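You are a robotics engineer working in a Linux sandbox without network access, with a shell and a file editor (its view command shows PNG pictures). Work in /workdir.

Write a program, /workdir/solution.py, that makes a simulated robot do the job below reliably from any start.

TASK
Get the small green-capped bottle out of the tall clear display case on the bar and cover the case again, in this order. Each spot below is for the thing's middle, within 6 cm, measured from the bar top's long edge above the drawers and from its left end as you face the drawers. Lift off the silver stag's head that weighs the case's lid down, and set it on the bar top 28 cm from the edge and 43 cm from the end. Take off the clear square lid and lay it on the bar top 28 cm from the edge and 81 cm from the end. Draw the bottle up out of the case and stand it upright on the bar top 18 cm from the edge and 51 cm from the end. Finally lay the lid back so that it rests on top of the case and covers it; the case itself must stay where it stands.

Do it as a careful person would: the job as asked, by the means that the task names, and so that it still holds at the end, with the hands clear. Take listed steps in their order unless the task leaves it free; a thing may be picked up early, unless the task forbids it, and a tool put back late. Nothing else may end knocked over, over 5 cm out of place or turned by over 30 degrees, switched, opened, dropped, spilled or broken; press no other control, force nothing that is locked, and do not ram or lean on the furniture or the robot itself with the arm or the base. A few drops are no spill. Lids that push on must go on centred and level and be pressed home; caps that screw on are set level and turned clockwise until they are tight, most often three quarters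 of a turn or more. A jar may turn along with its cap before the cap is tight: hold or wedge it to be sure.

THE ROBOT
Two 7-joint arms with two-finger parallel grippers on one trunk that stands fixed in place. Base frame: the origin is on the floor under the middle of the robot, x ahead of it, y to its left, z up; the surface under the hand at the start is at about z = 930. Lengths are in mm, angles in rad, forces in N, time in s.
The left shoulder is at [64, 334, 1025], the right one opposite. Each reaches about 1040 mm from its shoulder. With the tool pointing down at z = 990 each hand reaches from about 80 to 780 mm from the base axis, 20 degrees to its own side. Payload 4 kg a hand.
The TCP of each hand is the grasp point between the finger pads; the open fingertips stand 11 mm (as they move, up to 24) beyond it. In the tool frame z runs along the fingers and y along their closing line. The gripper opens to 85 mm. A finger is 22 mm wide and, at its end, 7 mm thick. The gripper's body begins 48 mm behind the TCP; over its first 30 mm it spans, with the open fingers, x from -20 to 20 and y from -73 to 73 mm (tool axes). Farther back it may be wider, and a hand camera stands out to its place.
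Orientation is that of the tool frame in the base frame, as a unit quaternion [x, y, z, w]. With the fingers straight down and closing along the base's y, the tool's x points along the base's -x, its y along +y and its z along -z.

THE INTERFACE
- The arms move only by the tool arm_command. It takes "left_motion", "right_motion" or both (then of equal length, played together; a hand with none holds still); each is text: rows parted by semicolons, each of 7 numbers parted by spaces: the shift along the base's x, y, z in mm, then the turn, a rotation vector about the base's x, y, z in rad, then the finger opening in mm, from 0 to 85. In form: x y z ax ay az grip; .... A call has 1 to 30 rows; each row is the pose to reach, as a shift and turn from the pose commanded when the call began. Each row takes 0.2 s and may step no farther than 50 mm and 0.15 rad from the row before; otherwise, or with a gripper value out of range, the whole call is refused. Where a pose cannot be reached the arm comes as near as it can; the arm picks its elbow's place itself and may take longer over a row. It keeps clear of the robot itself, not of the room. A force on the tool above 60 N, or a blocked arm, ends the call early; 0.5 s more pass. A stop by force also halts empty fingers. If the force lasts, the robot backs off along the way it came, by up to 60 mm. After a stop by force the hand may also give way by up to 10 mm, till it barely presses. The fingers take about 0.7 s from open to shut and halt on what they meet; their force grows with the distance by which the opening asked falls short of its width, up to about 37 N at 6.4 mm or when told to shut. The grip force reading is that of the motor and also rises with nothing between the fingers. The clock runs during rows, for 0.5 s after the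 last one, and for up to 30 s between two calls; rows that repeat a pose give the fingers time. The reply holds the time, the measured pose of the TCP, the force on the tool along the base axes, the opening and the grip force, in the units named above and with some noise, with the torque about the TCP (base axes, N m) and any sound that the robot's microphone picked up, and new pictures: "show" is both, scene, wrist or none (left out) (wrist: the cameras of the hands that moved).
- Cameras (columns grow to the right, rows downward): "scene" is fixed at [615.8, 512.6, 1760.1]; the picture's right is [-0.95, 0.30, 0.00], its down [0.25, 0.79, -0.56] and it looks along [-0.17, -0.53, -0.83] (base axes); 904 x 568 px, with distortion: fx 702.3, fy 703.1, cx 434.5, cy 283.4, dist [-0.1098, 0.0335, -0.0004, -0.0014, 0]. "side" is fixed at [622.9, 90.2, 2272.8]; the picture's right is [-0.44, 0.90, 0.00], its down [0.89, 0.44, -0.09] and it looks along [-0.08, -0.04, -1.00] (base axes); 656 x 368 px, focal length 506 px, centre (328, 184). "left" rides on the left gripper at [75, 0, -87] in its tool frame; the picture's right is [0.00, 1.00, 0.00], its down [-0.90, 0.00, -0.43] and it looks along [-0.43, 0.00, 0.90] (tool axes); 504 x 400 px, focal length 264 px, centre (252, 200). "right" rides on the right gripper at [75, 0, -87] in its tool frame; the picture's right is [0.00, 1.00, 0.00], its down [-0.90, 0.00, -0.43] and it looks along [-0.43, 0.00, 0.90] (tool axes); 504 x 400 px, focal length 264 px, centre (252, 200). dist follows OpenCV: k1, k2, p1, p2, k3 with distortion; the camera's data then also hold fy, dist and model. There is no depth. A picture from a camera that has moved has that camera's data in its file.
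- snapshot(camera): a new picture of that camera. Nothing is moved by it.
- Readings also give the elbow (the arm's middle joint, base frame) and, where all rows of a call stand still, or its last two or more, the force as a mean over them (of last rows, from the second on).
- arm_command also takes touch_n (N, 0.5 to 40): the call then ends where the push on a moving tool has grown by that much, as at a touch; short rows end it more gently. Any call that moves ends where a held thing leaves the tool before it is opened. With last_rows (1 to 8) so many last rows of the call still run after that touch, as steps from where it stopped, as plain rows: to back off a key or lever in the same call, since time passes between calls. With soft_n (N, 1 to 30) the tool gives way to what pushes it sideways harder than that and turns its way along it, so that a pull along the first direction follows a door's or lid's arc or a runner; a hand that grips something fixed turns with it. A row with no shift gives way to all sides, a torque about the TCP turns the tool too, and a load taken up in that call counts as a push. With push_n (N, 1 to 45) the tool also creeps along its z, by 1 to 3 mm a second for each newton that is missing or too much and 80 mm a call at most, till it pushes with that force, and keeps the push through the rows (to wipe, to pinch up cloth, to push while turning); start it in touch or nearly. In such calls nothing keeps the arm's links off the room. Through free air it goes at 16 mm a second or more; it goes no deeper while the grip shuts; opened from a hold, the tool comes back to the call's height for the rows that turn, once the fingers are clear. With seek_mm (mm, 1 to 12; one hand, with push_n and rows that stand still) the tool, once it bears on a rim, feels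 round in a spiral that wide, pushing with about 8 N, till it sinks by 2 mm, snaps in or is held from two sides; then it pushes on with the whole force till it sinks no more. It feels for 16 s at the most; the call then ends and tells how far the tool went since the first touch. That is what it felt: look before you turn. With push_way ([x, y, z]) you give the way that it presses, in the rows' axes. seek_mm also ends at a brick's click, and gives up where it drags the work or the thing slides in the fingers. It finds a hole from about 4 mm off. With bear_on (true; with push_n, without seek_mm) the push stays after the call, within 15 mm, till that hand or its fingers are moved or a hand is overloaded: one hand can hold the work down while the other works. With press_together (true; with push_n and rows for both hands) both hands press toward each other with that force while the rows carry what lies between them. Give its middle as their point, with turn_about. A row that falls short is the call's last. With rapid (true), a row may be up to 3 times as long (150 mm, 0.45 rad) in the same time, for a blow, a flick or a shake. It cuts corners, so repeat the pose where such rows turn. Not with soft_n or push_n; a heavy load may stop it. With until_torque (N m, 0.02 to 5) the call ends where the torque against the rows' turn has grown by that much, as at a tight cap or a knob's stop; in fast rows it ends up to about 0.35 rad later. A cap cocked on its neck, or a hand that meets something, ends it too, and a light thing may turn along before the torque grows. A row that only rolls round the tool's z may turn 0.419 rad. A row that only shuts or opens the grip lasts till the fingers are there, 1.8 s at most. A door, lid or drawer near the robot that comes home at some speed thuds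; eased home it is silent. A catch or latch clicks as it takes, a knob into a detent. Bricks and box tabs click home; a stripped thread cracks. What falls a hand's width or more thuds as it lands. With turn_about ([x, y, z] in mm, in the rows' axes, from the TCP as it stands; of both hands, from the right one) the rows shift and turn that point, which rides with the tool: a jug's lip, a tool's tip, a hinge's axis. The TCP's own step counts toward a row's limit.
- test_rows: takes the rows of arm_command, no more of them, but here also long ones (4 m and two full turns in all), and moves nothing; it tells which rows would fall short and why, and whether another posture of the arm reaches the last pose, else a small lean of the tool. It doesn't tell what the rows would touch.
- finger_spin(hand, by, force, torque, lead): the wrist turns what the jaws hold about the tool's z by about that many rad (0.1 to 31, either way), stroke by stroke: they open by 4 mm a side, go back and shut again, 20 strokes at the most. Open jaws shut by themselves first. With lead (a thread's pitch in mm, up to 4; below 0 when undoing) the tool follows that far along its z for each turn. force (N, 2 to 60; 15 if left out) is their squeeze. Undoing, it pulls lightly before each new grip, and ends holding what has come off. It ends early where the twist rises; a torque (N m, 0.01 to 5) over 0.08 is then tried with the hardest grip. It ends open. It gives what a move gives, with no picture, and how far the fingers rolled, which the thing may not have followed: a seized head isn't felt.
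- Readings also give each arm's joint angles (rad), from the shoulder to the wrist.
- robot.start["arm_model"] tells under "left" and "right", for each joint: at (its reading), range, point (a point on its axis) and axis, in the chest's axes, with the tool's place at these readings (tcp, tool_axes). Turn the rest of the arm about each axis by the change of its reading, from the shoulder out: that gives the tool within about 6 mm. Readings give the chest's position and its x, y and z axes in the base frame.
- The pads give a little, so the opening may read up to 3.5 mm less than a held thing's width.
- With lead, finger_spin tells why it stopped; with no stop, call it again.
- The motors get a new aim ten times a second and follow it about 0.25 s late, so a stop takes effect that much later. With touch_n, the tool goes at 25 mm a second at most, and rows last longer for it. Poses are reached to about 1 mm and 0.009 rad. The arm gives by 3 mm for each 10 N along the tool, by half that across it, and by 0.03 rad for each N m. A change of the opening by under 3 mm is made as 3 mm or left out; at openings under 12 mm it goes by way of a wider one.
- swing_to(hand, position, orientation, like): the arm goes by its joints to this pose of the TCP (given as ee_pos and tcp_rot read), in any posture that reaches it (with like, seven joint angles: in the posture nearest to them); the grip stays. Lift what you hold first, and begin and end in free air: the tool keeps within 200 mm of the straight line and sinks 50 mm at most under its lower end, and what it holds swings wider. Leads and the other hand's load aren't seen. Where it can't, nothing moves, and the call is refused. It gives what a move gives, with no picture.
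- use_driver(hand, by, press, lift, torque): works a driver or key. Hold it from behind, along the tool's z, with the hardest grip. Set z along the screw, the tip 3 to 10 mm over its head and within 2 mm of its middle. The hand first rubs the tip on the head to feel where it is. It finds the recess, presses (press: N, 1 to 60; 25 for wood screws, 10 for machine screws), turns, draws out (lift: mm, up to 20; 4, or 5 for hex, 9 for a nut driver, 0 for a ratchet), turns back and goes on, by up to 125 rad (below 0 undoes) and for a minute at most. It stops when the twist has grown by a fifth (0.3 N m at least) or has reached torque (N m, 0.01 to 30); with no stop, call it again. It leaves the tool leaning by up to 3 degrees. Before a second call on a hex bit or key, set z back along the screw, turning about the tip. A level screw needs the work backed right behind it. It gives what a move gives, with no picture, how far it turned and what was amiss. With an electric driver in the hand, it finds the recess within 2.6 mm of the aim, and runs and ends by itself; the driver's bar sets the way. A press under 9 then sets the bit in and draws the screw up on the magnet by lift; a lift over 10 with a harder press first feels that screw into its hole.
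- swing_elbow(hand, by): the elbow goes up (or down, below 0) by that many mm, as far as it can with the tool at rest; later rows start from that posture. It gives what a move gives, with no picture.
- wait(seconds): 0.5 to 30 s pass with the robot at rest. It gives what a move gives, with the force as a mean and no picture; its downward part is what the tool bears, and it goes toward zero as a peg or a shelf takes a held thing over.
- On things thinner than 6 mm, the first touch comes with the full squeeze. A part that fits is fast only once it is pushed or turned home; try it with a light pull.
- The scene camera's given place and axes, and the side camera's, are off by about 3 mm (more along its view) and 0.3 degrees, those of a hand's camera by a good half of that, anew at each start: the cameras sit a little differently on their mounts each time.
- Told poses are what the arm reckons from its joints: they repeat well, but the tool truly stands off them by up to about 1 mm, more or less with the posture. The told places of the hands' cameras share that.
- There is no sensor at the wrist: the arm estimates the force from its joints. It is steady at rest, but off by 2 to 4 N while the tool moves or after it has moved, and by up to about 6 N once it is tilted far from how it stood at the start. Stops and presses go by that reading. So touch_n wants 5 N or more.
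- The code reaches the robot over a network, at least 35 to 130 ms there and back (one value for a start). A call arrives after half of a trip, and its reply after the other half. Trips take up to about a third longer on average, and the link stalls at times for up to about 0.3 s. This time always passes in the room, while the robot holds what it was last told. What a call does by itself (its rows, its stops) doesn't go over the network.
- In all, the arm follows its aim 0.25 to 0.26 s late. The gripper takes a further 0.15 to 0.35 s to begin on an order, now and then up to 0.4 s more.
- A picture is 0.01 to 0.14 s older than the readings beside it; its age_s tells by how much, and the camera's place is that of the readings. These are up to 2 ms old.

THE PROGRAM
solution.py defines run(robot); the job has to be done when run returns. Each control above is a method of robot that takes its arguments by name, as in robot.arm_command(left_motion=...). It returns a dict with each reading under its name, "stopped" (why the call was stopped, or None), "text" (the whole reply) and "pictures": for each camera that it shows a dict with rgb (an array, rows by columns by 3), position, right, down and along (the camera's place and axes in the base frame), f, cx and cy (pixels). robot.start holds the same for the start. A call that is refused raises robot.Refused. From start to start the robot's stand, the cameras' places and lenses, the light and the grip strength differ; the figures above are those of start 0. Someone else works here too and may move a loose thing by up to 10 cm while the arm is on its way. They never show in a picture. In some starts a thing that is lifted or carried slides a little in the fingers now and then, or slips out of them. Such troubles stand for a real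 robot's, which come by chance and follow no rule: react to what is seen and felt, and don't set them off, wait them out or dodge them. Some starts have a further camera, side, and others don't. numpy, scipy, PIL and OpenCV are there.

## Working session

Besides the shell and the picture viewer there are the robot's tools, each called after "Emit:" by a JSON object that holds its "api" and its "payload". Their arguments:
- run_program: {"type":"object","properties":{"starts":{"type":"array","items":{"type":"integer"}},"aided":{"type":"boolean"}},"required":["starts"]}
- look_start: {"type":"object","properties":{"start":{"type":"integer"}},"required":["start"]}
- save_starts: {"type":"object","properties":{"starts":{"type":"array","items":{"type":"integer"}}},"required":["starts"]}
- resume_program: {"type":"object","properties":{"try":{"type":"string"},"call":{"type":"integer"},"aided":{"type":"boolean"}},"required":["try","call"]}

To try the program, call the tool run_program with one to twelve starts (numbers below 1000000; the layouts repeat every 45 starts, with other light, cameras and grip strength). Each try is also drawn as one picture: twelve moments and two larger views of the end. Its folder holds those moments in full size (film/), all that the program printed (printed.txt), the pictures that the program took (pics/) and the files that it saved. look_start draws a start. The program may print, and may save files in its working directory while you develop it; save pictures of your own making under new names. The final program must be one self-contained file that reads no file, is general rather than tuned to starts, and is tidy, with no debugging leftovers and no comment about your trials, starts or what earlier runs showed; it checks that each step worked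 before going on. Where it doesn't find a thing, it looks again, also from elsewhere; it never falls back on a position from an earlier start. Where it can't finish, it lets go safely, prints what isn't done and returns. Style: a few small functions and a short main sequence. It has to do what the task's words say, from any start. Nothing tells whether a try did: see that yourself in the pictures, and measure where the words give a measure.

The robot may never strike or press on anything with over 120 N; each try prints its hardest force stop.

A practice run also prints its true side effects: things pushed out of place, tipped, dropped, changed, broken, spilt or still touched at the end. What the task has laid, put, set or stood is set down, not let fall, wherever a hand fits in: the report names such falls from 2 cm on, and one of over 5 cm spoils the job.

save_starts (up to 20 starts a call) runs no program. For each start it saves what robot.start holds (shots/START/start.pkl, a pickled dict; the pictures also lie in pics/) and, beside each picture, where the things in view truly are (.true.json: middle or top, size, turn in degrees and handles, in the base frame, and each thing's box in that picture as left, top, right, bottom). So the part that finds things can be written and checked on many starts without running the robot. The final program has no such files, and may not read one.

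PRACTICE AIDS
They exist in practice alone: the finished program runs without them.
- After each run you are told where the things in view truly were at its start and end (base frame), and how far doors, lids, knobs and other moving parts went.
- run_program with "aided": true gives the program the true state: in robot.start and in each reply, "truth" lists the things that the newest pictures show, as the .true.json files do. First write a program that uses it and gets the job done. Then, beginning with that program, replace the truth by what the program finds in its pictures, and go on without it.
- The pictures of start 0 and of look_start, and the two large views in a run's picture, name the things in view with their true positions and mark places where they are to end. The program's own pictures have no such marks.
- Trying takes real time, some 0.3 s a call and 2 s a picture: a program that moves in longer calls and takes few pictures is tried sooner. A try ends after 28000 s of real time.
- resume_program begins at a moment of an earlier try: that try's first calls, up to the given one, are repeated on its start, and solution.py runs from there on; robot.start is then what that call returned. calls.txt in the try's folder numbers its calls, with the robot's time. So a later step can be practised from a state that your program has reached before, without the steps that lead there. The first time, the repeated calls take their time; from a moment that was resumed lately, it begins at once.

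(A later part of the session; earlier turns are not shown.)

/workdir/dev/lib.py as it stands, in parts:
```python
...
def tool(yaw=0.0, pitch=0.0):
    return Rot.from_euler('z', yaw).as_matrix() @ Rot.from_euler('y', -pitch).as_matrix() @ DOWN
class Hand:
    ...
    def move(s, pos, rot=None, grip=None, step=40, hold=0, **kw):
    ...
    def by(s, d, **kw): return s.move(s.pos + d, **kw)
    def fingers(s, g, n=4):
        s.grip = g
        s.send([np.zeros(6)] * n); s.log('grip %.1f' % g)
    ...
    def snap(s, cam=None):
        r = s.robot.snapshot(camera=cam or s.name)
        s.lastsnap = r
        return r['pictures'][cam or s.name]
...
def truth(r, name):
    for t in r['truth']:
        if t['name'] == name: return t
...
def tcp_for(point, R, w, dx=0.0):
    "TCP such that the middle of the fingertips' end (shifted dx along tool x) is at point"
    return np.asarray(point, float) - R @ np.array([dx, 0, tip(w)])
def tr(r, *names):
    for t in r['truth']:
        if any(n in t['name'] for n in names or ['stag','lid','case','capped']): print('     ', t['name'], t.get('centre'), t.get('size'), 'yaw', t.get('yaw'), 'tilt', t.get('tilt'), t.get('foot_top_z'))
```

View /workdir/v/a.png

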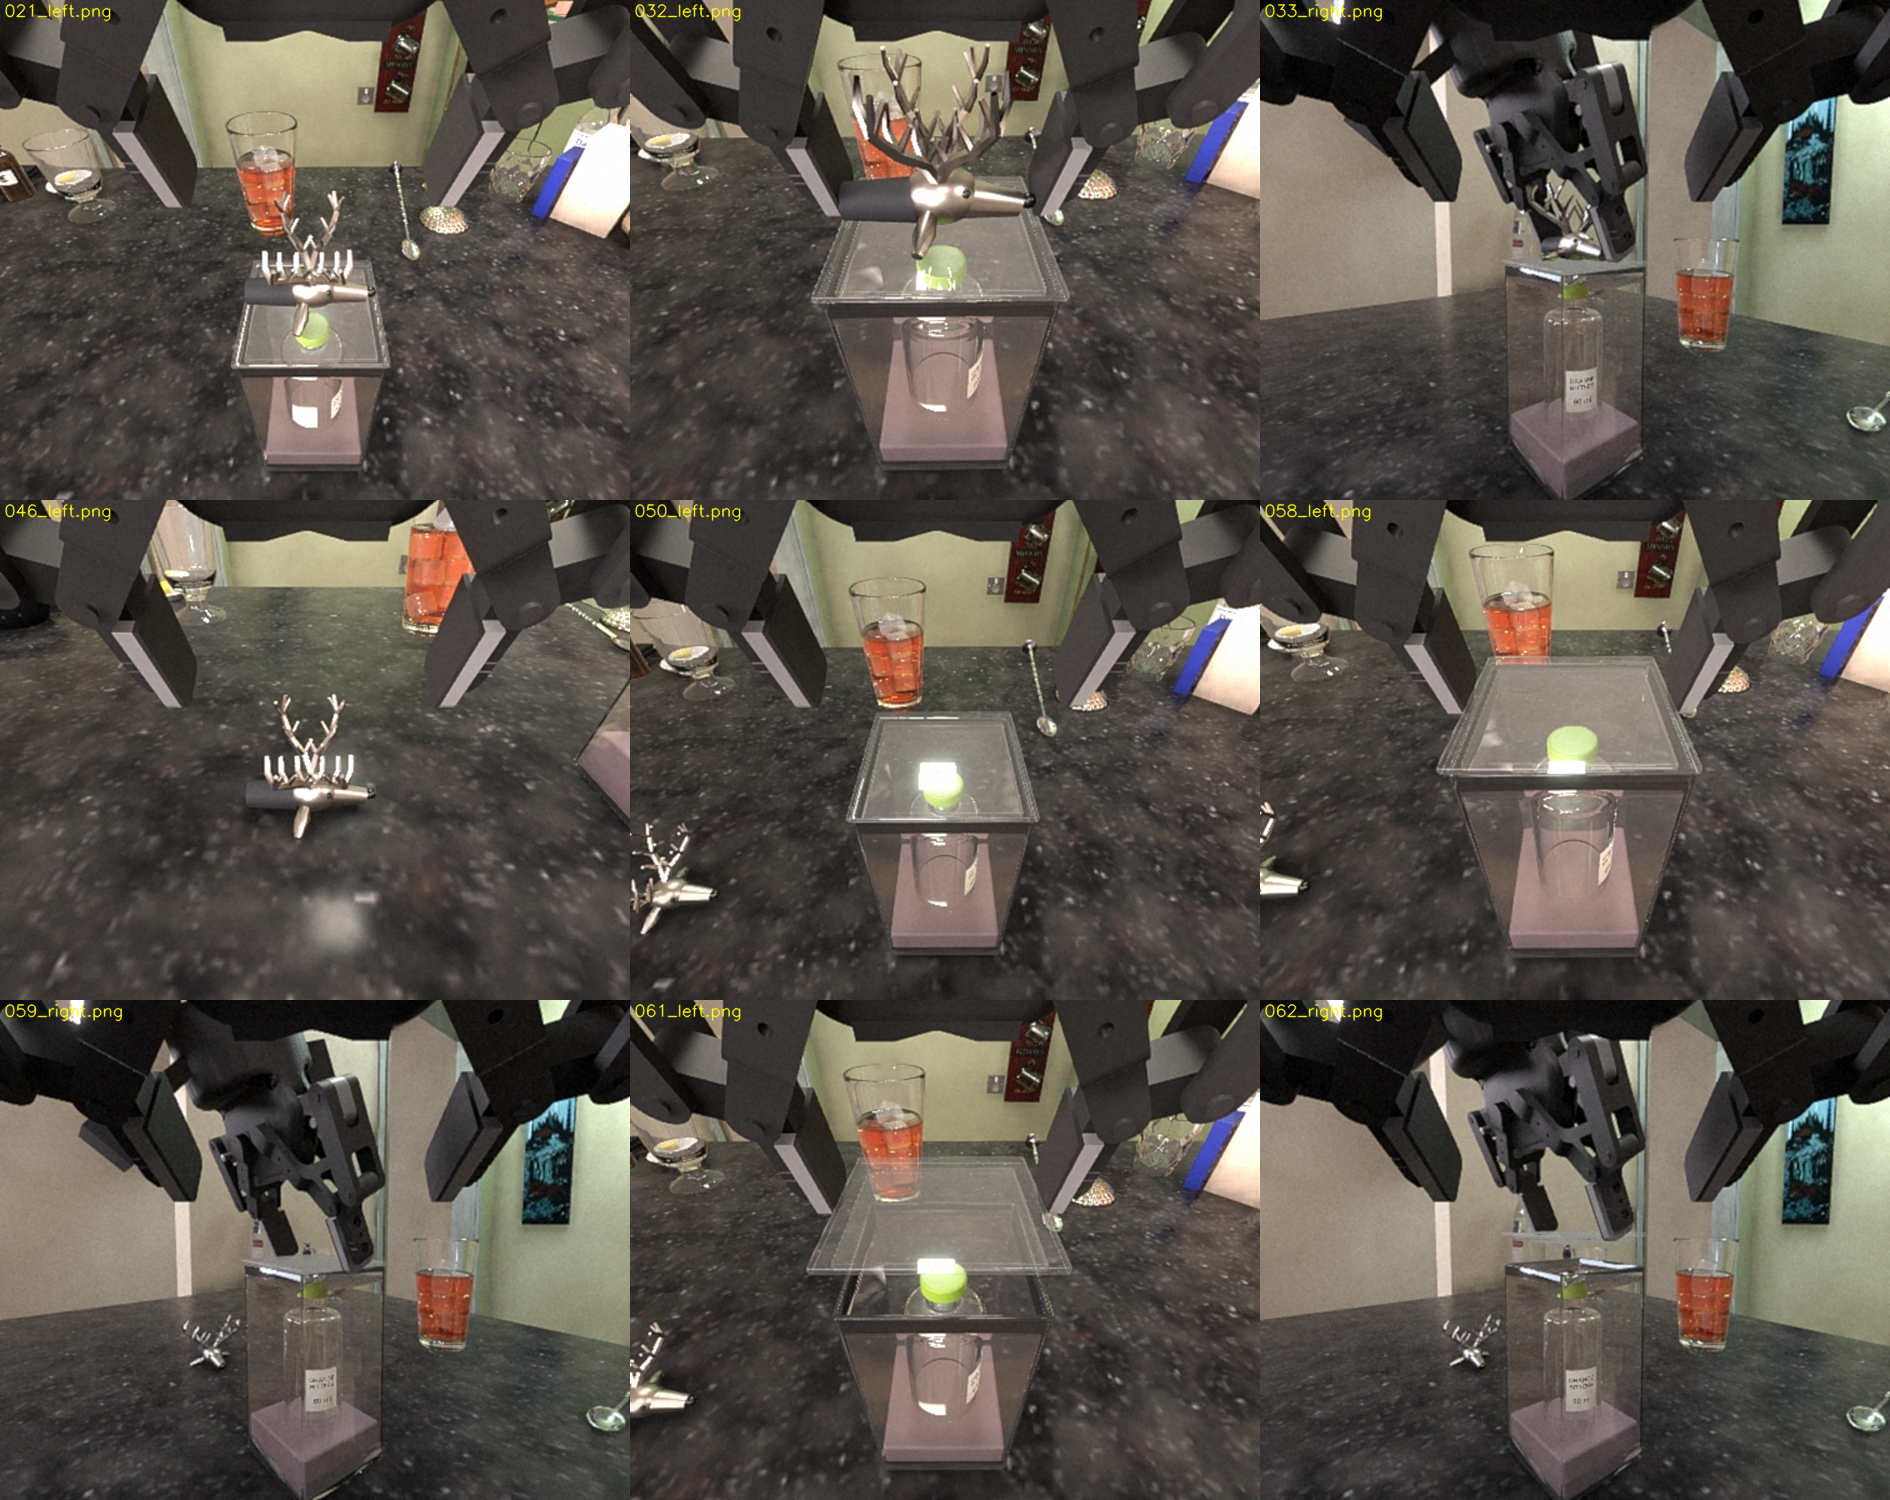

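```bash
cd /workdir; sed -i 's/- 32.5$/- 31.5/' dev/lib.py; cat > dev/t3.py <<'E'
def see(H,label):
    p=H.snap(); print('  --',label); tr(H.lastsnap); return H.lastsnap
def run(robot):
    L=Hand(robot,'left'); Rr=Hand(robot,'right')
    c=np.array(truth(robot.start,'clear display case')['centre']); c[2]=1070
    R=tool(0,np.radians(25))
    Rr.move([330,-330,1200],tool(0,0.4))
    L.move(c+[-80,0,130],R); see(L,'case far')
    L.move(c+[-25,0,85],R); r=see(L,'case near')
    s=np.array(truth(r,'stag head pourer')['centre'])
    g=tcp_for([s[0]-3,s[1],1074.0],R,70,11)
    L.move(g,R,step=10,touch_n=8)
    L.fingers(72); L.fingers(55)
    L.by([0,0,25],step=10); see(L,'stag lifted')
    d=np.array([0,175,0])
    L.move(g+d+[0,0,25],R,step=25)
    L.move(g+d+[0,0,-130],R,step=25); see(L,'stag low')
    L.by([0,0,-20],step=1.5,touch_n=5)
    L.fingers(85)
    L.move(L.pos+[-20,0,70],R,step=15); see(L,'stag down')
    L.move([c[0]-30,c[1]+175,1130],R)
    L.move(c+[-25,0,70],R); r=see(L,'lid near')
    l=np.array(truth(r,'display case lid')['centre'])
    g=tcp_for([l[0]-3,l[1],1067.0],R,74,11)
    L.move(g,R,step=10,touch_n=8)
    L.fingers(77); L.fingers(66)
    L.by([0,0,20],step=4); see(L,'lid lifted')
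    d=np.array([0,-190,0])
    L.move(g+d+[0,0,20],R,step=25); see(L,'lid high')
    L.move(g+d+[0,0,-125],R,step=25); see(L,'lid low')
    L.by([0,0,-20],step=1.5,touch_n=5)
    L.by([0,0,1])
    L.fingers(85)
    L.move(L.pos+[-15,0,50],R,step=15); see(L,'lid down')
    L.move([c[0]-30,c[1]-190,1130],R); see(L,'lid from high')
    L.move(c+[-25,0,70],R,grip=32); r=see(L,'bottle near')
    b=np.array(truth(r,'green bottle cap')['centre'])
    g=tcp_for([b[0]-3,b[1],1041.0],R,20,11)
    L.move(g+[0,0,40],R); 
    L.move(g,R,step=5,touch_n=8); see(L,'at bottle')
    robot.snapshot(camera='scene')
    L.fingers(24); L.fingers(5)
    L.by([0,0,20],step=5); see(L,'bottle lifted')
    L.move(g+[0,0,130],R,step=15); see(L,'bottle out')
    d=np.array([-100,105,0])
    L.move(g+d+[0,0,130],R,step=20)
    L.move(g+d+[0,0,-15],R,step=20); see(L,'bottle low')
    L.by([0,0,-25],step=1.5,touch_n=5)
    L.fingers(50)
    L.move(L.pos+[-20,0,90],R,step=15,grip=85); see(L,'bottle down')
    L.move([c[0]-40,c[1]-190,1130],R); r=see(L,'lid from high')
    l=np.array(truth(r,'display case lid')['centre'])
    L.move(l+[-20,0,70],R); r=see(L,'lid near')
    l=np.array(truth(r,'display case lid')['centre'])
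    g=tcp_for([l[0]-3,l[1],930.5],R,74,11)
    L.move(g,R,step=10,touch_n=8)
    L.fingers(77); L.fingers(66)
    L.by([0,0,20],step=4); see(L,'lid lifted')
    L.move(g+[0,0,160],R,step=25); r=see(L,'lid high')
    off=np.array(truth(r,'display case lid')['centre'])-L.pos
    L.move(c-off+[0,0,15],R,step=25); see(L,'lid over')
    L.move(c-off+[0,0,6],R,step=25)
    L.by([0,0,-12],step=1,touch_n=5); see(L,'lid on')
    L.fingers(85)
    L.move(L.pos+[-20,0,70],R,step=15); see(L,'end')
E
cat dev/lib.py dev/t3.py > solution.py
```

```text
(no output)
```

Emit:
{"api": "run_program", "payload": {"starts": [0,1,2,3,4], "aided": true}}

```text
start 0: the program ran to its end; ended at 108 s after 74 calls; force stops 0; side effects: stag pourer tipped; stag pourer was dropped, not set down; picture: runs/006_start0/film.png
truly, at the start (base frame, mm): stag head pourer middle [652.0, 49.0, 1099.0], turned 0.0 degrees; bar top top [748.0, 50.0, 930.0], turned -90.0 degrees; display case lid middle [650.0, 50.0, 1070.0], turned 0.0 degrees; clear display case middle [650.0, 50.0, 1000.0], turned 0.0 degrees
truly, at the end (base frame, mm): stag head pourer middle [805.0, 447.0, 958.0], turned -48.0 degrees; bar top top [748.0, 50.0, 930.0], turned -90.0 degrees; display case lid middle [650.0, 50.0, 1070.0], turned -1.0 degrees; green-capped bottle middle [551.0, 155.0, 976.0], turned -90.0 degrees; clear display case middle [650.0, 50.0, 1000.0], turned 0.0 degrees; green bottle cap middle [551.0, 155.0, 1023.0], turned -90.0 degrees; ice cube middle [911.0, 103.0, 1020.0], turned -155.0 degrees; ice cube middle [931.0, 112.0, 1035.0], turned -52.0 degrees; ice cube middle [940.0, 93.0, 1019.0], turned -63.0 degrees; mixing glass middle [931.0, 113.0, 1005.0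], turned -90.0 degrees; julep strainer middle [979.0, -145.0, 941.0], turned -94.0 degrees; bar spoon middle [968.0, -86.0, 938.0], turned 174.0 degrees
truly, parts that move: right bar cupboard drawer slides from 0 (shut) to 455 (open) mm: 0 at the start, 0 to 0 on the way, 0 at the end; top left bar cupboard drawer slides from 0 (shut) to 455 (open) mm: 0 at the start, 0 to 0 on the way, 0 at the end; second left bar cupboard drawer slides from 0 (shut) to 455 (open) mm: 0 at the start, 0 to 0 on the way, 0 at the end; gift box lid turns from 0 (shut) to 170 (open) degrees: -0 at the start, -0 to -0 on the way, -0 at the end
[ 0.11 -0.15  0.11] w 74.0 gf 36.2 stop=None []
  -- lid high
      stag head pourer [805.0, 447.0, 958.0] [65.0, 70.0, 55.0] yaw -48.0 tilt 113 [915.0, 1001.0]
      display case lid [649.0, -141.0, 1059.0] [74.0, 74.0, 6.0] yaw 0.0 tilt 0 [1056.0, 1062.0]
      green-capped bottle [551.0, 155.0, 976.0] [40.0, 40.0, 93.0] yaw -90.0 tilt 0 [930.0, 1023.0]
      clear display case [650.0, 50.0, 1000.0] [72.0, 72.0, 140.0] yaw 0.0 tilt 0 [930.0, 1070.0]
      gift box lid [942.0, -352.0, 1053.0] None yaw None tilt None None
move       left t=99.6 pos [ 650.9   50.9 1100.4] f [-1.2 -2.1  0.5] tq [ 0.21 -0.2   0.23] w 74.0 gf 36.6 stop=None []
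  -- lid over
      stag head pourer [805.0, 447.0, 958.0] [65.0, 70.0, 55.0] yaw -48.0 tilt 113 [915.0, 1001.0]
      display case lid [650.0, 50.0, 1084.0] [74.0, 74.0, 6.0] yaw 0.0 tilt 0 [1081.0, 1088.0]
      green-capped bottle [551.0, 155.0, 976.0] [40.0, 40.0, 93.0] yaw -90.0 tilt 0 [930.0, 1023.0]
      clear display case [650.0, 50.0, 1000.0] [72.0, 72.0, 140.0] yaw 0.0 tilt 0 [930.0, 1070.0]
move       left t=100.5 pos [ 650.    50.2 1093.5] f [-2.1 -2.6 -0.2] tq [ 0.38 -0.45  0.01] w 74.0 gf 36.1 stop=None []
move       left t=103.5 pos [ 650.8   50.6 1085.8] f [-2.2 -0.9  0.9] tq [ 0.25 -0.28 -0.06] w 74.0 gf 36.1 stop=stopped in row 12 (left hand): the force on the tool changed by as much as was asked; the commanded pose now lies on the row's line, as far along as the tool got []
  -- lid on
      stag head pourer [805.0, 447.0, 958.0] [65.0, 70.0, 55.0] yaw -48.0 tilt 113 [915.0, 1001.0]
      display case lid [650.0, 49.0, 1070.0] [74.0, 74.0, 6.0] yaw -1.0 tilt 0 [1067.0, 1073.0]
      green-capped bottle [551.0, 155.0, 976.0] [40.0, 40.0, 93.0] yaw -90.0 tilt 0 [930.0, 1023.0]
      clear display case [650.0, 50.0, 1000.0] [72.0, 72.0, 140.0] yaw 0.0 tilt 0 [930.0, 1070.0]
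grip 85.0  left t=106.2 pos [ 650.8   50.6 1085.8] f [-2.4 -0.8  0.1] tq [ 0.21 -0.25 -0.06] w 84.8 gf 0.0 stop=None []
move       left t=107.8 pos [ 629.9   49.9 1156.1] f [-1.  -1.   0.1] tq [ 0.05 -0.27 -0.04] w 84.8 gf 0.1 stop=None []
  -- end
      stag head pourer [805.0, 447.0, 958.0] [65.0, 70.0, 55.0] yaw -48.0 tilt 113 [915.0, 1001.0]
      display case lid [650.0, 50.0, 1070.0] [74.0, 74.0, 6.0] yaw -1.0 tilt 0 [1067.0, 1073.0]
      green-capped bottle [551.0, 155.0, 976.0] [40.0, 40.0, 93.0] yaw -90.0 tilt 0 [930.0, 1023.0]
      clear display case [650.0, 50.0, 1000.0] [72.0, 72.0, 140.0] yaw 0.0 tilt 0 [930.0, 1070.0]

start 1: the program ran to its end; ended at 103 s after 74 calls; force stops 1, the hardest at 79 N; side effects: display case tipped; display case was pushed out of place; picture: runs/006_start1/film.png
truly, at the start (base frame, mm): stag head pourer middle [602.0, -1.0, 1099.0], turned 0.0 degrees; bar top top [697.0, 0.0, 930.0], turned -90.0 degrees; display case lid middle [600.0, 0.0, 1070.0], turned 0.0 degrees; clear display case middle [600.0, 0.0, 1000.0], turned 0.0 degrees
truly, at the end (base frame, mm): stag head pourer middle [655.0, 267.0, 956.0], turned -11.0 degrees; bar top top [697.0, 0.0, 930.0], turned -90.0 degrees; display case lid middle [583.0, 20.0, 933.0], turned 39.0 degrees; green-capped bottle middle [502.0, 108.0, 976.0], turned -94.0 degrees; clear display case middle [662.0, 96.0, 966.0], turned -142.0 degrees; green bottle cap middle [502.0, 108.0, 1023.0], turned -94.0 degrees; ice cube middle [861.0, 53.0, 1020.0], turned -155.0 degrees; ice cube middle [881.0, 62.0, 1035.0], turned -52.0 degrees; ice cube middle [890.0, 43.0, 1019.0], turned -63.0 degrees; mixing glass middle [881.0, 63.0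, 1005.0], turned -90.0 degrees; julep strainer middle [929.0, -195.0, 941.0], turned -94.0 degrees; bar spoon middle [918.0, -136.0, 938.0], turned 174.0 degrees
truly, parts that move: top left bar cupboard drawer slides from 0 (shut) to 455 (open) mm: 0 at the start, 0 to 0 on the way, 0 at the end; right bar cupboard drawer slides from 0 (shut) to 455 (open) mm: 0 at the start, 0 to 0 on the way, 0 at the end; second left bar cupboard drawer slides from 0 (shut) to 455 (open) mm: 0 at the start, 0 to 0 on the way, 0 at the end
08.0, 976.0] [40.0, 40.0, 93.0] yaw -94.0 tilt 0 [930.0, 1023.0]
      clear display case [662.0, 95.0, 966.0] [72.0, 72.0, 140.0] yaw -141.0 tilt 90 [930.0, 1002.0]
move       left t=93.0 pos [ 605.4  190.8 1109.5] f [-0.2  3.   1. ] tq [-0.4  -0.01 -0.36] w 75.2 gf 33.0 stop=None []
  -- lid high
      stag head pourer [655.0, 267.0, 956.0] [65.0, 70.0, 55.0] yaw -11.0 tilt 1 [928.0, 985.0]
      display case lid [606.0, 191.0, 1092.0] [74.0, 74.0, 6.0] yaw 5.0 tilt 1 [1089.0, 1096.0]
      green-capped bottle [502.0, 108.0, 976.0] [40.0, 40.0, 93.0] yaw -94.0 tilt 0 [930.0, 1023.0]
      clear display case [662.0, 95.0, 966.0] [72.0, 72.0, 140.0] yaw -141.0 tilt 90 [930.0, 1002.0]
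move       left t=95.3 pos [ 600.    -0.5 1101.5] f [-1.   2.7  1.6] tq [-0.33  0.08 -0.28] w 74.4 gf 31.3 stop=None []
  -- lid over
      stag head pourer [655.0, 267.0, 956.0] [65.0, 70.0, 55.0] yaw -11.0 tilt 1 [928.0, 985.0]
      display case lid [600.0, 0.0, 1084.0] [74.0, 74.0, 6.0] yaw 3.0 tilt 0 [1081.0, 1088.0]
      green-capped bottle [502.0, 108.0, 976.0] [40.0, 40.0, 93.0] yaw -94.0 tilt 0 [930.0, 1023.0]
      clear display case [662.0, 95.0, 966.0] [72.0, 72.0, 140.0] yaw -141.0 tilt 90 [930.0, 1002.0]
move       left t=96.2 pos [ 598.9    0.3 1095. ] f [-2.   2.   1.4] tq [-0.15 -0.13 -0.16] w 74.4 gf 30.5 stop=None []
move       left t=99.1 pos [ 599.4    0.3 1081.9] f [-2.2  1.2  1.1] tq [ 0.   -0.16  0.  ] w 74.4 gf 31.4 stop=None []
  -- lid on
      stag head pourer [655.0, 267.0, 956.0] [65.0, 70.0, 55.0] yaw -11.0 tilt 1 [928.0, 985.0]
      display case lid [600.0, 1.0, 1065.0] [74.0, 74.0, 6.0] yaw 2.0 tilt 0 [1061.0, 1068.0]
      green-capped bottle [502.0, 108.0, 976.0] [40.0, 40.0, 93.0] yaw -94.0 tilt 0 [930.0, 1023.0]
      clear display case [662.0, 95.0, 966.0] [72.0, 72.0, 140.0] yaw -141.0 tilt 90 [930.0, 1002.0]
grip 85.0  left t=101.0 pos [ 599.4    0.3 1081.8] f [-2.1  1.1  1.4] tq [ 0.01 -0.16  0.  ] w 85.1 gf 0.1 stop=None []
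move       left t=102.6 pos [ 579.3    0.2 1152.2] f [-1.5  2.9  2.3] tq [-0.29 -0.08 -0.39] w 85.1 gf 0.2 stop=None []
  -- end
      stag head pourer [655.0, 267.0, 956.0] [65.0, 70.0, 55.0] yaw -11.0 tilt 1 [928.0, 985.0]
      display case lid [583.0, 20.0, 933.0] [74.0, 74.0, 6.0] yaw 39.0 tilt 0 [930.0, 936.0]
      green-capped bottle [502.0, 108.0, 976.0] [40.0, 40.0, 93.0] yaw -94.0 tilt 0 [930.0, 1023.0]
      clear display case [662.0, 96.0, 966.0] [72.0, 72.0, 140.0] yaw -142.0 tilt 90 [930.0, 1002.0]

start 2: the program ran to its end; ended at 94 s after 74 calls; force stops 0; side effects: none; picture: runs/006_start2/film.png
truly, at the start (base frame, mm): stag head pourer middle [602.0, -51.0, 1099.0], turned 0.0 degrees; bar top top [697.0, -50.0, 930.0], turned -90.0 degrees; display case lid middle [600.0, -50.0, 1070.0], turned 0.0 degrees; clear display case middle [600.0, -50.0, 1000.0], turned 0.0 degrees
truly, at the end (base frame, mm): stag head pourer middle [821.0, -250.0, 956.0], turned 170.0 degrees; bar top top [697.0, -50.0, 930.0], turned -90.0 degrees; display case lid middle [592.0, -132.0, 933.0], turned 2.0 degrees; green-capped bottle middle [501.0, 55.0, 976.0], turned -90.0 degrees; clear display case middle [598.0, -48.0, 1000.0], turned -2.0 degrees; green bottle cap middle [501.0, 55.0, 1023.0], turned -90.0 degrees; ice cube middle [861.0, 3.0, 1020.0], turned -155.0 degrees; ice cube middle [881.0, 12.0, 1035.0], turned -52.0 degrees; ice cube middle [890.0, -7.0, 1019.0], turned -63.0 degrees; mixing glass middle [881.0, 13.0, 1005.0], turned -90.0 degrees; julep strainer middle [932.0, -245.0, 941.0], turned -94.0 degrees; bar spoon middle [918.0, -186.0, 938.0], turned 174.0 degrees
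truly, parts that move: right bar cupboard drawer slides from 0 (shut) to 455 (open) mm: 0 at the start, 0 to 0 on the way, 0 at the end; top left bar cupboard drawer slides from 0 (shut) to 455 (open) mm: 0 at the start, 0 to 0 on the way, 0 at the end; second left bar cupboard drawer slides from 0 (shut) to 455 (open) mm: 0 at the start, 0 to 0 on the way, 0 at the end; gift box lid turns from 0 (shut) to 170 (open) degrees: -0 at the start, -0 to -0 on the way, -0 at the end
.6] f [ 3.1 -0.7 -1.1] tq [ 0.02  0.41 -0.2 ] w 74.0 gf 32.2 stop=None []
  -- lid high
      stag head pourer [821.0, -250.0, 956.0] [65.0, 70.0, 55.0] yaw 170.0 tilt 1 [928.0, 985.0]
      display case lid [599.0, -240.0, 951.0] [74.0, 74.0, 6.0] yaw 0.0 tilt 0 [948.0, 954.0]
      green-capped bottle [501.0, 55.0, 976.0] [40.0, 40.0, 93.0] yaw -90.0 tilt 0 [930.0, 1023.0]
      clear display case [600.0, -50.0, 1000.0] [72.0, 72.0, 140.0] yaw 0.0 tilt 0 [930.0, 1070.0]
      gift box lid [892.0, -452.0, 1053.0] None yaw None tilt None None
move       left t=88.1 pos [ 600.5  -49.7 1102.4] f [ 1.9 -0.2 -0.2] tq [ 0.15  0.2  -0.16] w 74.0 gf 32.1 stop=None []
  -- lid over
      stag head pourer [821.0, -250.0, 956.0] [65.0, 70.0, 55.0] yaw 170.0 tilt 1 [928.0, 985.0]
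      display case lid [600.0, -50.0, 1085.0] [74.0, 74.0, 6.0] yaw 1.0 tilt 0 [1082.0, 1088.0]
      green-capped bottle [501.0, 55.0, 976.0] [40.0, 40.0, 93.0] yaw -90.0 tilt 0 [930.0, 1023.0]
      clear display case [600.0, -9.0, 1009.0] [72.0, 72.0, 140.0] yaw -2.0 tilt 30 [930.0, 1087.0]
move       left t=88.9 pos [ 601.   -48.5 1097.5] f [2.5 1.8 3.6] tq [ 0.1   0.23 -0.27] w 74.0 gf 32.9 stop=None []
move       left t=90.7 pos [ 600.8  -48.8 1097.7] f [0.8 1.7 0.7] tq [-0.1   0.17 -0.22] w 74.0 gf 32.4 stop=stopped in row 6 (left hand): the force on the tool changed by as much as was asked; the commanded pose now lies on the row's line, as far along as the tool got []
  -- lid on
      stag head pourer [821.0, -250.0, 956.0] [65.0, 70.0, 55.0] yaw 170.0 tilt 1 [928.0, 985.0]
      display case lid [601.0, -49.0, 1080.0] [74.0, 74.0, 6.0] yaw 0.0 tilt 1 [1077.0, 1084.0]
      green-capped bottle [501.0, 55.0, 976.0] [40.0, 40.0, 93.0] yaw -90.0 tilt 0 [930.0, 1023.0]
      clear display case [600.0, -7.0, 1009.0] [72.0, 72.0, 140.0] yaw -2.0 tilt 31 [930.0, 1087.0]
grip 85.0  left t=92.5 pos [ 601.4  -49.8 1097.8] f [1.4 0.5 1.2] tq [-0.14  0.25 -0.29] w 84.8 gf 0.0 stop=None []
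move       left t=94.2 pos [ 580.5  -49.6 1167.6] f [2.7 0.6 0.5] tq [-0.03  0.41 -0.32] w 84.8 gf 0.0 stop=None []
  -- end
      stag head pourer [821.0, -250.0, 956.0] [65.0, 70.0, 55.0] yaw 170.0 tilt 1 [928.0, 985.0]
      display case lid [592.0, -132.0, 933.0] [74.0, 74.0, 6.0] yaw 2.0 tilt 0 [930.0, 936.0]
      green-capped bottle [501.0, 55.0, 976.0] [40.0, 40.0, 93.0] yaw -90.0 tilt 0 [930.0, 1023.0]
      clear display case [598.0, -48.0, 1000.0] [72.0, 72.0, 140.0] yaw -2.0 tilt 0 [930.0, 1070.0]

start 3: the program ran to its end; ended at 95 s after 74 calls; force stops 0; side effects: none; picture: runs/006_start3/film.png
truly, at the start (base frame, mm): stag head pourer middle [552.0, -1.0, 1099.0], turned 0.0 degrees; bar top top [647.0, 0.0, 930.0], turned -90.0 degrees; display case lid middle [550.0, 0.0, 1070.0], turned 0.0 degrees; clear display case middle [550.0, 0.0, 1000.0], turned 0.0 degrees
truly, at the end (base frame, mm): stag head pourer middle [550.0, 175.0, 956.0], turned 0.0 degrees; bar top top [647.0, 0.0, 930.0], turned -90.0 degrees; display case lid middle [550.0, 0.0, 1070.0], turned 0.0 degrees; green-capped bottle middle [449.0, 105.0, 976.0], turned -91.0 degrees; clear display case middle [550.0, 0.0, 1000.0], turned 0.0 degrees; green bottle cap middle [449.0, 105.0, 1023.0], turned -91.0 degrees; ice cube middle [811.0, 53.0, 1020.0], turned -155.0 degrees; ice cube middle [831.0, 62.0, 1035.0], turned -52.0 degrees; ice cube middle [840.0, 43.0, 1019.0], turned -63.0 degrees; mixing glass middle [831.0, 63.0, 1005.0], turned -90.0 degrees; julep strainer middle [879.0, -195.0, 941.0], turned -94.0 degrees; bar spoon middle [868.0, -136.0, 938.0], turned 174.0 degrees
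truly, parts that move: gift box lid turns from 0 (shut) to 170 (open) degrees: -0 at the start, -0 to -0 on the way, -0 at the end
187.9 1108.3] f [ 0.4 -0.5 -1.5] tq [ 0.22 -0.08 -0.18] w 74.0 gf 37.1 stop=None []
  -- lid high
      stag head pourer [550.0, 175.0, 956.0] [65.0, 70.0, 55.0] yaw 0.0 tilt 1 [928.0, 985.0]
      display case lid [552.0, -187.0, 1089.0] [74.0, 74.0, 6.0] yaw 0.0 tilt 2 [1084.0, 1093.0]
      green-capped bottle [449.0, 105.0, 976.0] [40.0, 40.0, 93.0] yaw -91.0 tilt 0 [930.0, 1023.0]
      clear display case [550.0, 0.0, 1000.0] [72.0, 72.0, 140.0] yaw 0.0 tilt 0 [930.0, 1070.0]
      gift box lid [842.0, -402.0, 1053.0] None yaw None tilt None None
move       left t=87.8 pos [ 549.3   -0.9 1104.9] f [-1.3 -1.   1.3] tq [0.2  0.02 0.14] w 74.0 gf 36.8 stop=None []
  -- lid over
      stag head pourer [550.0, 175.0, 956.0] [65.0, 70.0, 55.0] yaw 0.0 tilt 1 [928.0, 985.0]
      display case lid [550.0, 0.0, 1085.0] [74.0, 74.0, 6.0] yaw 0.0 tilt 3 [1080.0, 1090.0]
      green-capped bottle [449.0, 105.0, 976.0] [40.0, 40.0, 93.0] yaw -91.0 tilt 0 [930.0, 1023.0]
      clear display case [550.0, 0.0, 1000.0] [72.0, 72.0, 140.0] yaw 0.0 tilt 0 [930.0, 1070.0]
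move       left t=88.7 pos [ 549.5   -0.6 1095.6] f [-1.1 -1.2  1.3] tq [ 0.15 -0.02  0.08] w 74.0 gf 37.2 stop=None []
move       left t=91.6 pos [ 549.3   -0.4 1089.5] f [-0.8 -0.1  0.9] tq [ 0.14 -0.12 -0.03] w 74.0 gf 37.3 stop=stopped in row 12 (left hand): the force on the tool changed by as much as was asked; the commanded pose now lies on the row's line, as far along as the tool got []
  -- lid on
      stag head pourer [550.0, 175.0, 956.0] [65.0, 70.0, 55.0] yaw 0.0 tilt 1 [928.0, 985.0]
      display case lid [550.0, 1.0, 1070.0] [74.0, 74.0, 6.0] yaw 0.0 tilt 0 [1067.0, 1073.0]
      green-capped bottle [449.0, 105.0, 976.0] [40.0, 40.0, 93.0] yaw -91.0 tilt 0 [930.0, 1023.0]
      clear display case [550.0, 0.0, 1000.0] [72.0, 72.0, 140.0] yaw 0.0 tilt 0 [930.0, 1070.0]
grip 85.0  left t=93.3 pos [ 549.3   -0.5 1089.5] f [-1.1 -0.2  0.4] tq [ 0.19 -0.15 -0.04] w 85.2 gf 0.1 stop=None []
move       left t=94.9 pos [ 529.4   -0.9 1160.2] f [-1.1  0.6  0. ] tq [ 0.15 -0.15 -0.23] w 85.2 gf 0.0 stop=None []
  -- end
      stag head pourer [550.0, 175.0, 956.0] [65.0, 70.0, 55.0] yaw 0.0 tilt 1 [928.0, 985.0]
      display case lid [550.0, 0.0, 1070.0] [74.0, 74.0, 6.0] yaw 0.0 tilt 0 [1067.0, 1073.0]
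      green-capped bottle [449.0, 105.0, 976.0] [40.0, 40.0, 93.0] yaw -91.0 tilt 0 [930.0, 1023.0]
      clear display case [550.0, 0.0, 1000.0] [72.0, 72.0, 140.0] yaw 0.0 tilt 0 [930.0, 1070.0]

start 4: the program ran to its end; ended at 97 s after 74 calls; force stops 0; side effects: stag pourer was dropped, not set down; picture: runs/006_start4/film.png
truly, at the start (base frame, mm): stag head pourer middle [652.0, -1.0, 1099.0], turned 0.0 degrees; bar top top [747.0, 0.0, 930.0], turned -90.0 degrees; display case lid middle [650.0, 0.0, 1070.0], turned 0.0 degrees; clear display case middle [650.0, 0.0, 1000.0], turned 0.0 degrees
truly, at the end (base frame, mm): stag head pourer middle [642.0, 527.0, 956.0], turned -57.0 degrees; bar top top [747.0, 0.0, 930.0], turned -90.0 degrees; display case lid middle [619.0, -116.0, 933.0], turned 4.0 degrees; green-capped bottle middle [549.0, 106.0, 976.0], turned -91.0 degrees; clear display case middle [649.0, 3.0, 1000.0], turned -2.0 degrees; green bottle cap middle [549.0, 106.0, 1023.0], turned -91.0 degrees; ice cube middle [911.0, 53.0, 1020.0], turned -155.0 degrees; ice cube middle [931.0, 62.0, 1035.0], turned -52.0 degrees; ice cube middle [940.0, 43.0, 1019.0], turned -63.0 degrees; mixing glass middle [931.0, 63.0, 1005.0], turned -90.0 degrees; julep strainer middle [979.0, -195.0, 941.0], turned -94.0 degrees; bar spoon middle [968.0, -136.0, 938.0], turned 174.0 degrees
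truly, parts that move: right bar cupboard drawer slides from 0 (shut) to 455 (open) mm: 0 at the start, 0 to 0 on the way, 0 at the end; top left bar cupboard drawer slides from 0 (shut) to 455 (open) mm: 0 at the start, 0 to 0 on the way, 0 at the end; second left bar cupboard drawer slides from 0 (shut) to 455 (open) mm: 0 at the start, 0 to 0 on the way, 0 at the end; gift box lid turns from 0 (shut) to 170 (open) degrees: -0 at the start, -0 to -0 on the way, -0 at the end
.9 -188.4  995.3] f [0.4 0.1 1.3] tq [ 0.17 -0.09 -0.07] w 74.1 gf 36.3 stop=None []
  -- lid high
      stag head pourer [642.0, 527.0, 956.0] [65.0, 70.0, 55.0] yaw -57.0 tilt 1 [928.0, 985.0]
      display case lid [649.0, -189.0, 980.0] [74.0, 74.0, 6.0] yaw 0.0 tilt 0 [976.0, 983.0]
      green-capped bottle [549.0, 106.0, 976.0] [40.0, 40.0, 93.0] yaw -91.0 tilt 0 [930.0, 1023.0]
      clear display case [650.0, 0.0, 1000.0] [72.0, 72.0, 140.0] yaw 0.0 tilt 0 [930.0, 1070.0]
      gift box lid [942.0, -402.0, 1053.0] None yaw None tilt None None
move       left t=90.4 pos [ 650.1    0.  1099.9] f [-0.8 -0.4  1.2] tq [ 0.18 -0.15  0.03] w 74.1 gf 36.1 stop=None []
  -- lid over
      stag head pourer [642.0, 527.0, 956.0] [65.0, 70.0, 55.0] yaw -57.0 tilt 1 [928.0, 985.0]
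      display case lid [650.0, 0.0, 1084.0] [74.0, 74.0, 6.0] yaw 0.0 tilt 1 [1081.0, 1088.0]
      green-capped bottle [549.0, 106.0, 976.0] [40.0, 40.0, 93.0] yaw -91.0 tilt 0 [930.0, 1023.0]
      clear display case [650.0, 42.0, 1009.0] [72.0, 72.0, 140.0] yaw -2.0 tilt 30 [930.0, 1087.0]
move       left t=91.3 pos [ 649.3    1.7 1098.1] f [-0.6  0.4  8.6] tq [ 0.56 -0.01  0.04] w 74.1 gf 36.1 stop=None []
move       left t=93.2 pos [ 649.2    1.7 1098.3] f [0.3 0.1 1.6] tq [0.28 0.1  0.01] w 74.1 gf 36.4 stop=stopped in row 6 (left hand): the force on the tool changed by as much as was asked; the commanded pose now lies on the row's line, as far along as the tool got []
  -- lid on
      stag head pourer [642.0, 527.0, 956.0] [65.0, 70.0, 55.0] yaw -57.0 tilt 1 [928.0, 985.0]
      display case lid [650.0, 2.0, 1082.0] [74.0, 74.0, 6.0] yaw 0.0 tilt 1 [1079.0, 1086.0]
      green-capped bottle [549.0, 106.0, 976.0] [40.0, 40.0, 93.0] yaw -91.0 tilt 0 [930.0, 1023.0]
      clear display case [650.0, 43.0, 1009.0] [72.0, 72.0, 140.0] yaw -2.0 tilt 31 [930.0, 1087.0]
grip 85.0  left t=95.1 pos [ 650.1    1.  1097.5] f [1.  1.2 1.5] tq [-0.06  0.2  -0.04] w 84.6 gf 0.0 stop=None []
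move       left t=96.7 pos [ 629.6    1.1 1167.6] f [0.9 0.5 1. ] tq [0.19 0.06 0.  ] w 84.6 gf 0.0 stop=None []
  -- end
      stag head pourer [642.0, 527.0, 956.0] [65.0, 70.0, 55.0] yaw -57.0 tilt 1 [928.0, 985.0]
      display case lid [619.0, -116.0, 933.0] [74.0, 74.0, 6.0] yaw 4.0 tilt 0 [930.0, 936.0]
      green-capped bottle [549.0, 106.0, 976.0] [40.0, 40.0, 93.0] yaw -91.0 tilt 0 [930.0, 1023.0]
      clear display case [649.0, 3.0, 1000.0] [72.0, 72.0, 140.0] yaw -2.0 tilt 0 [930.0, 1070.0]
```

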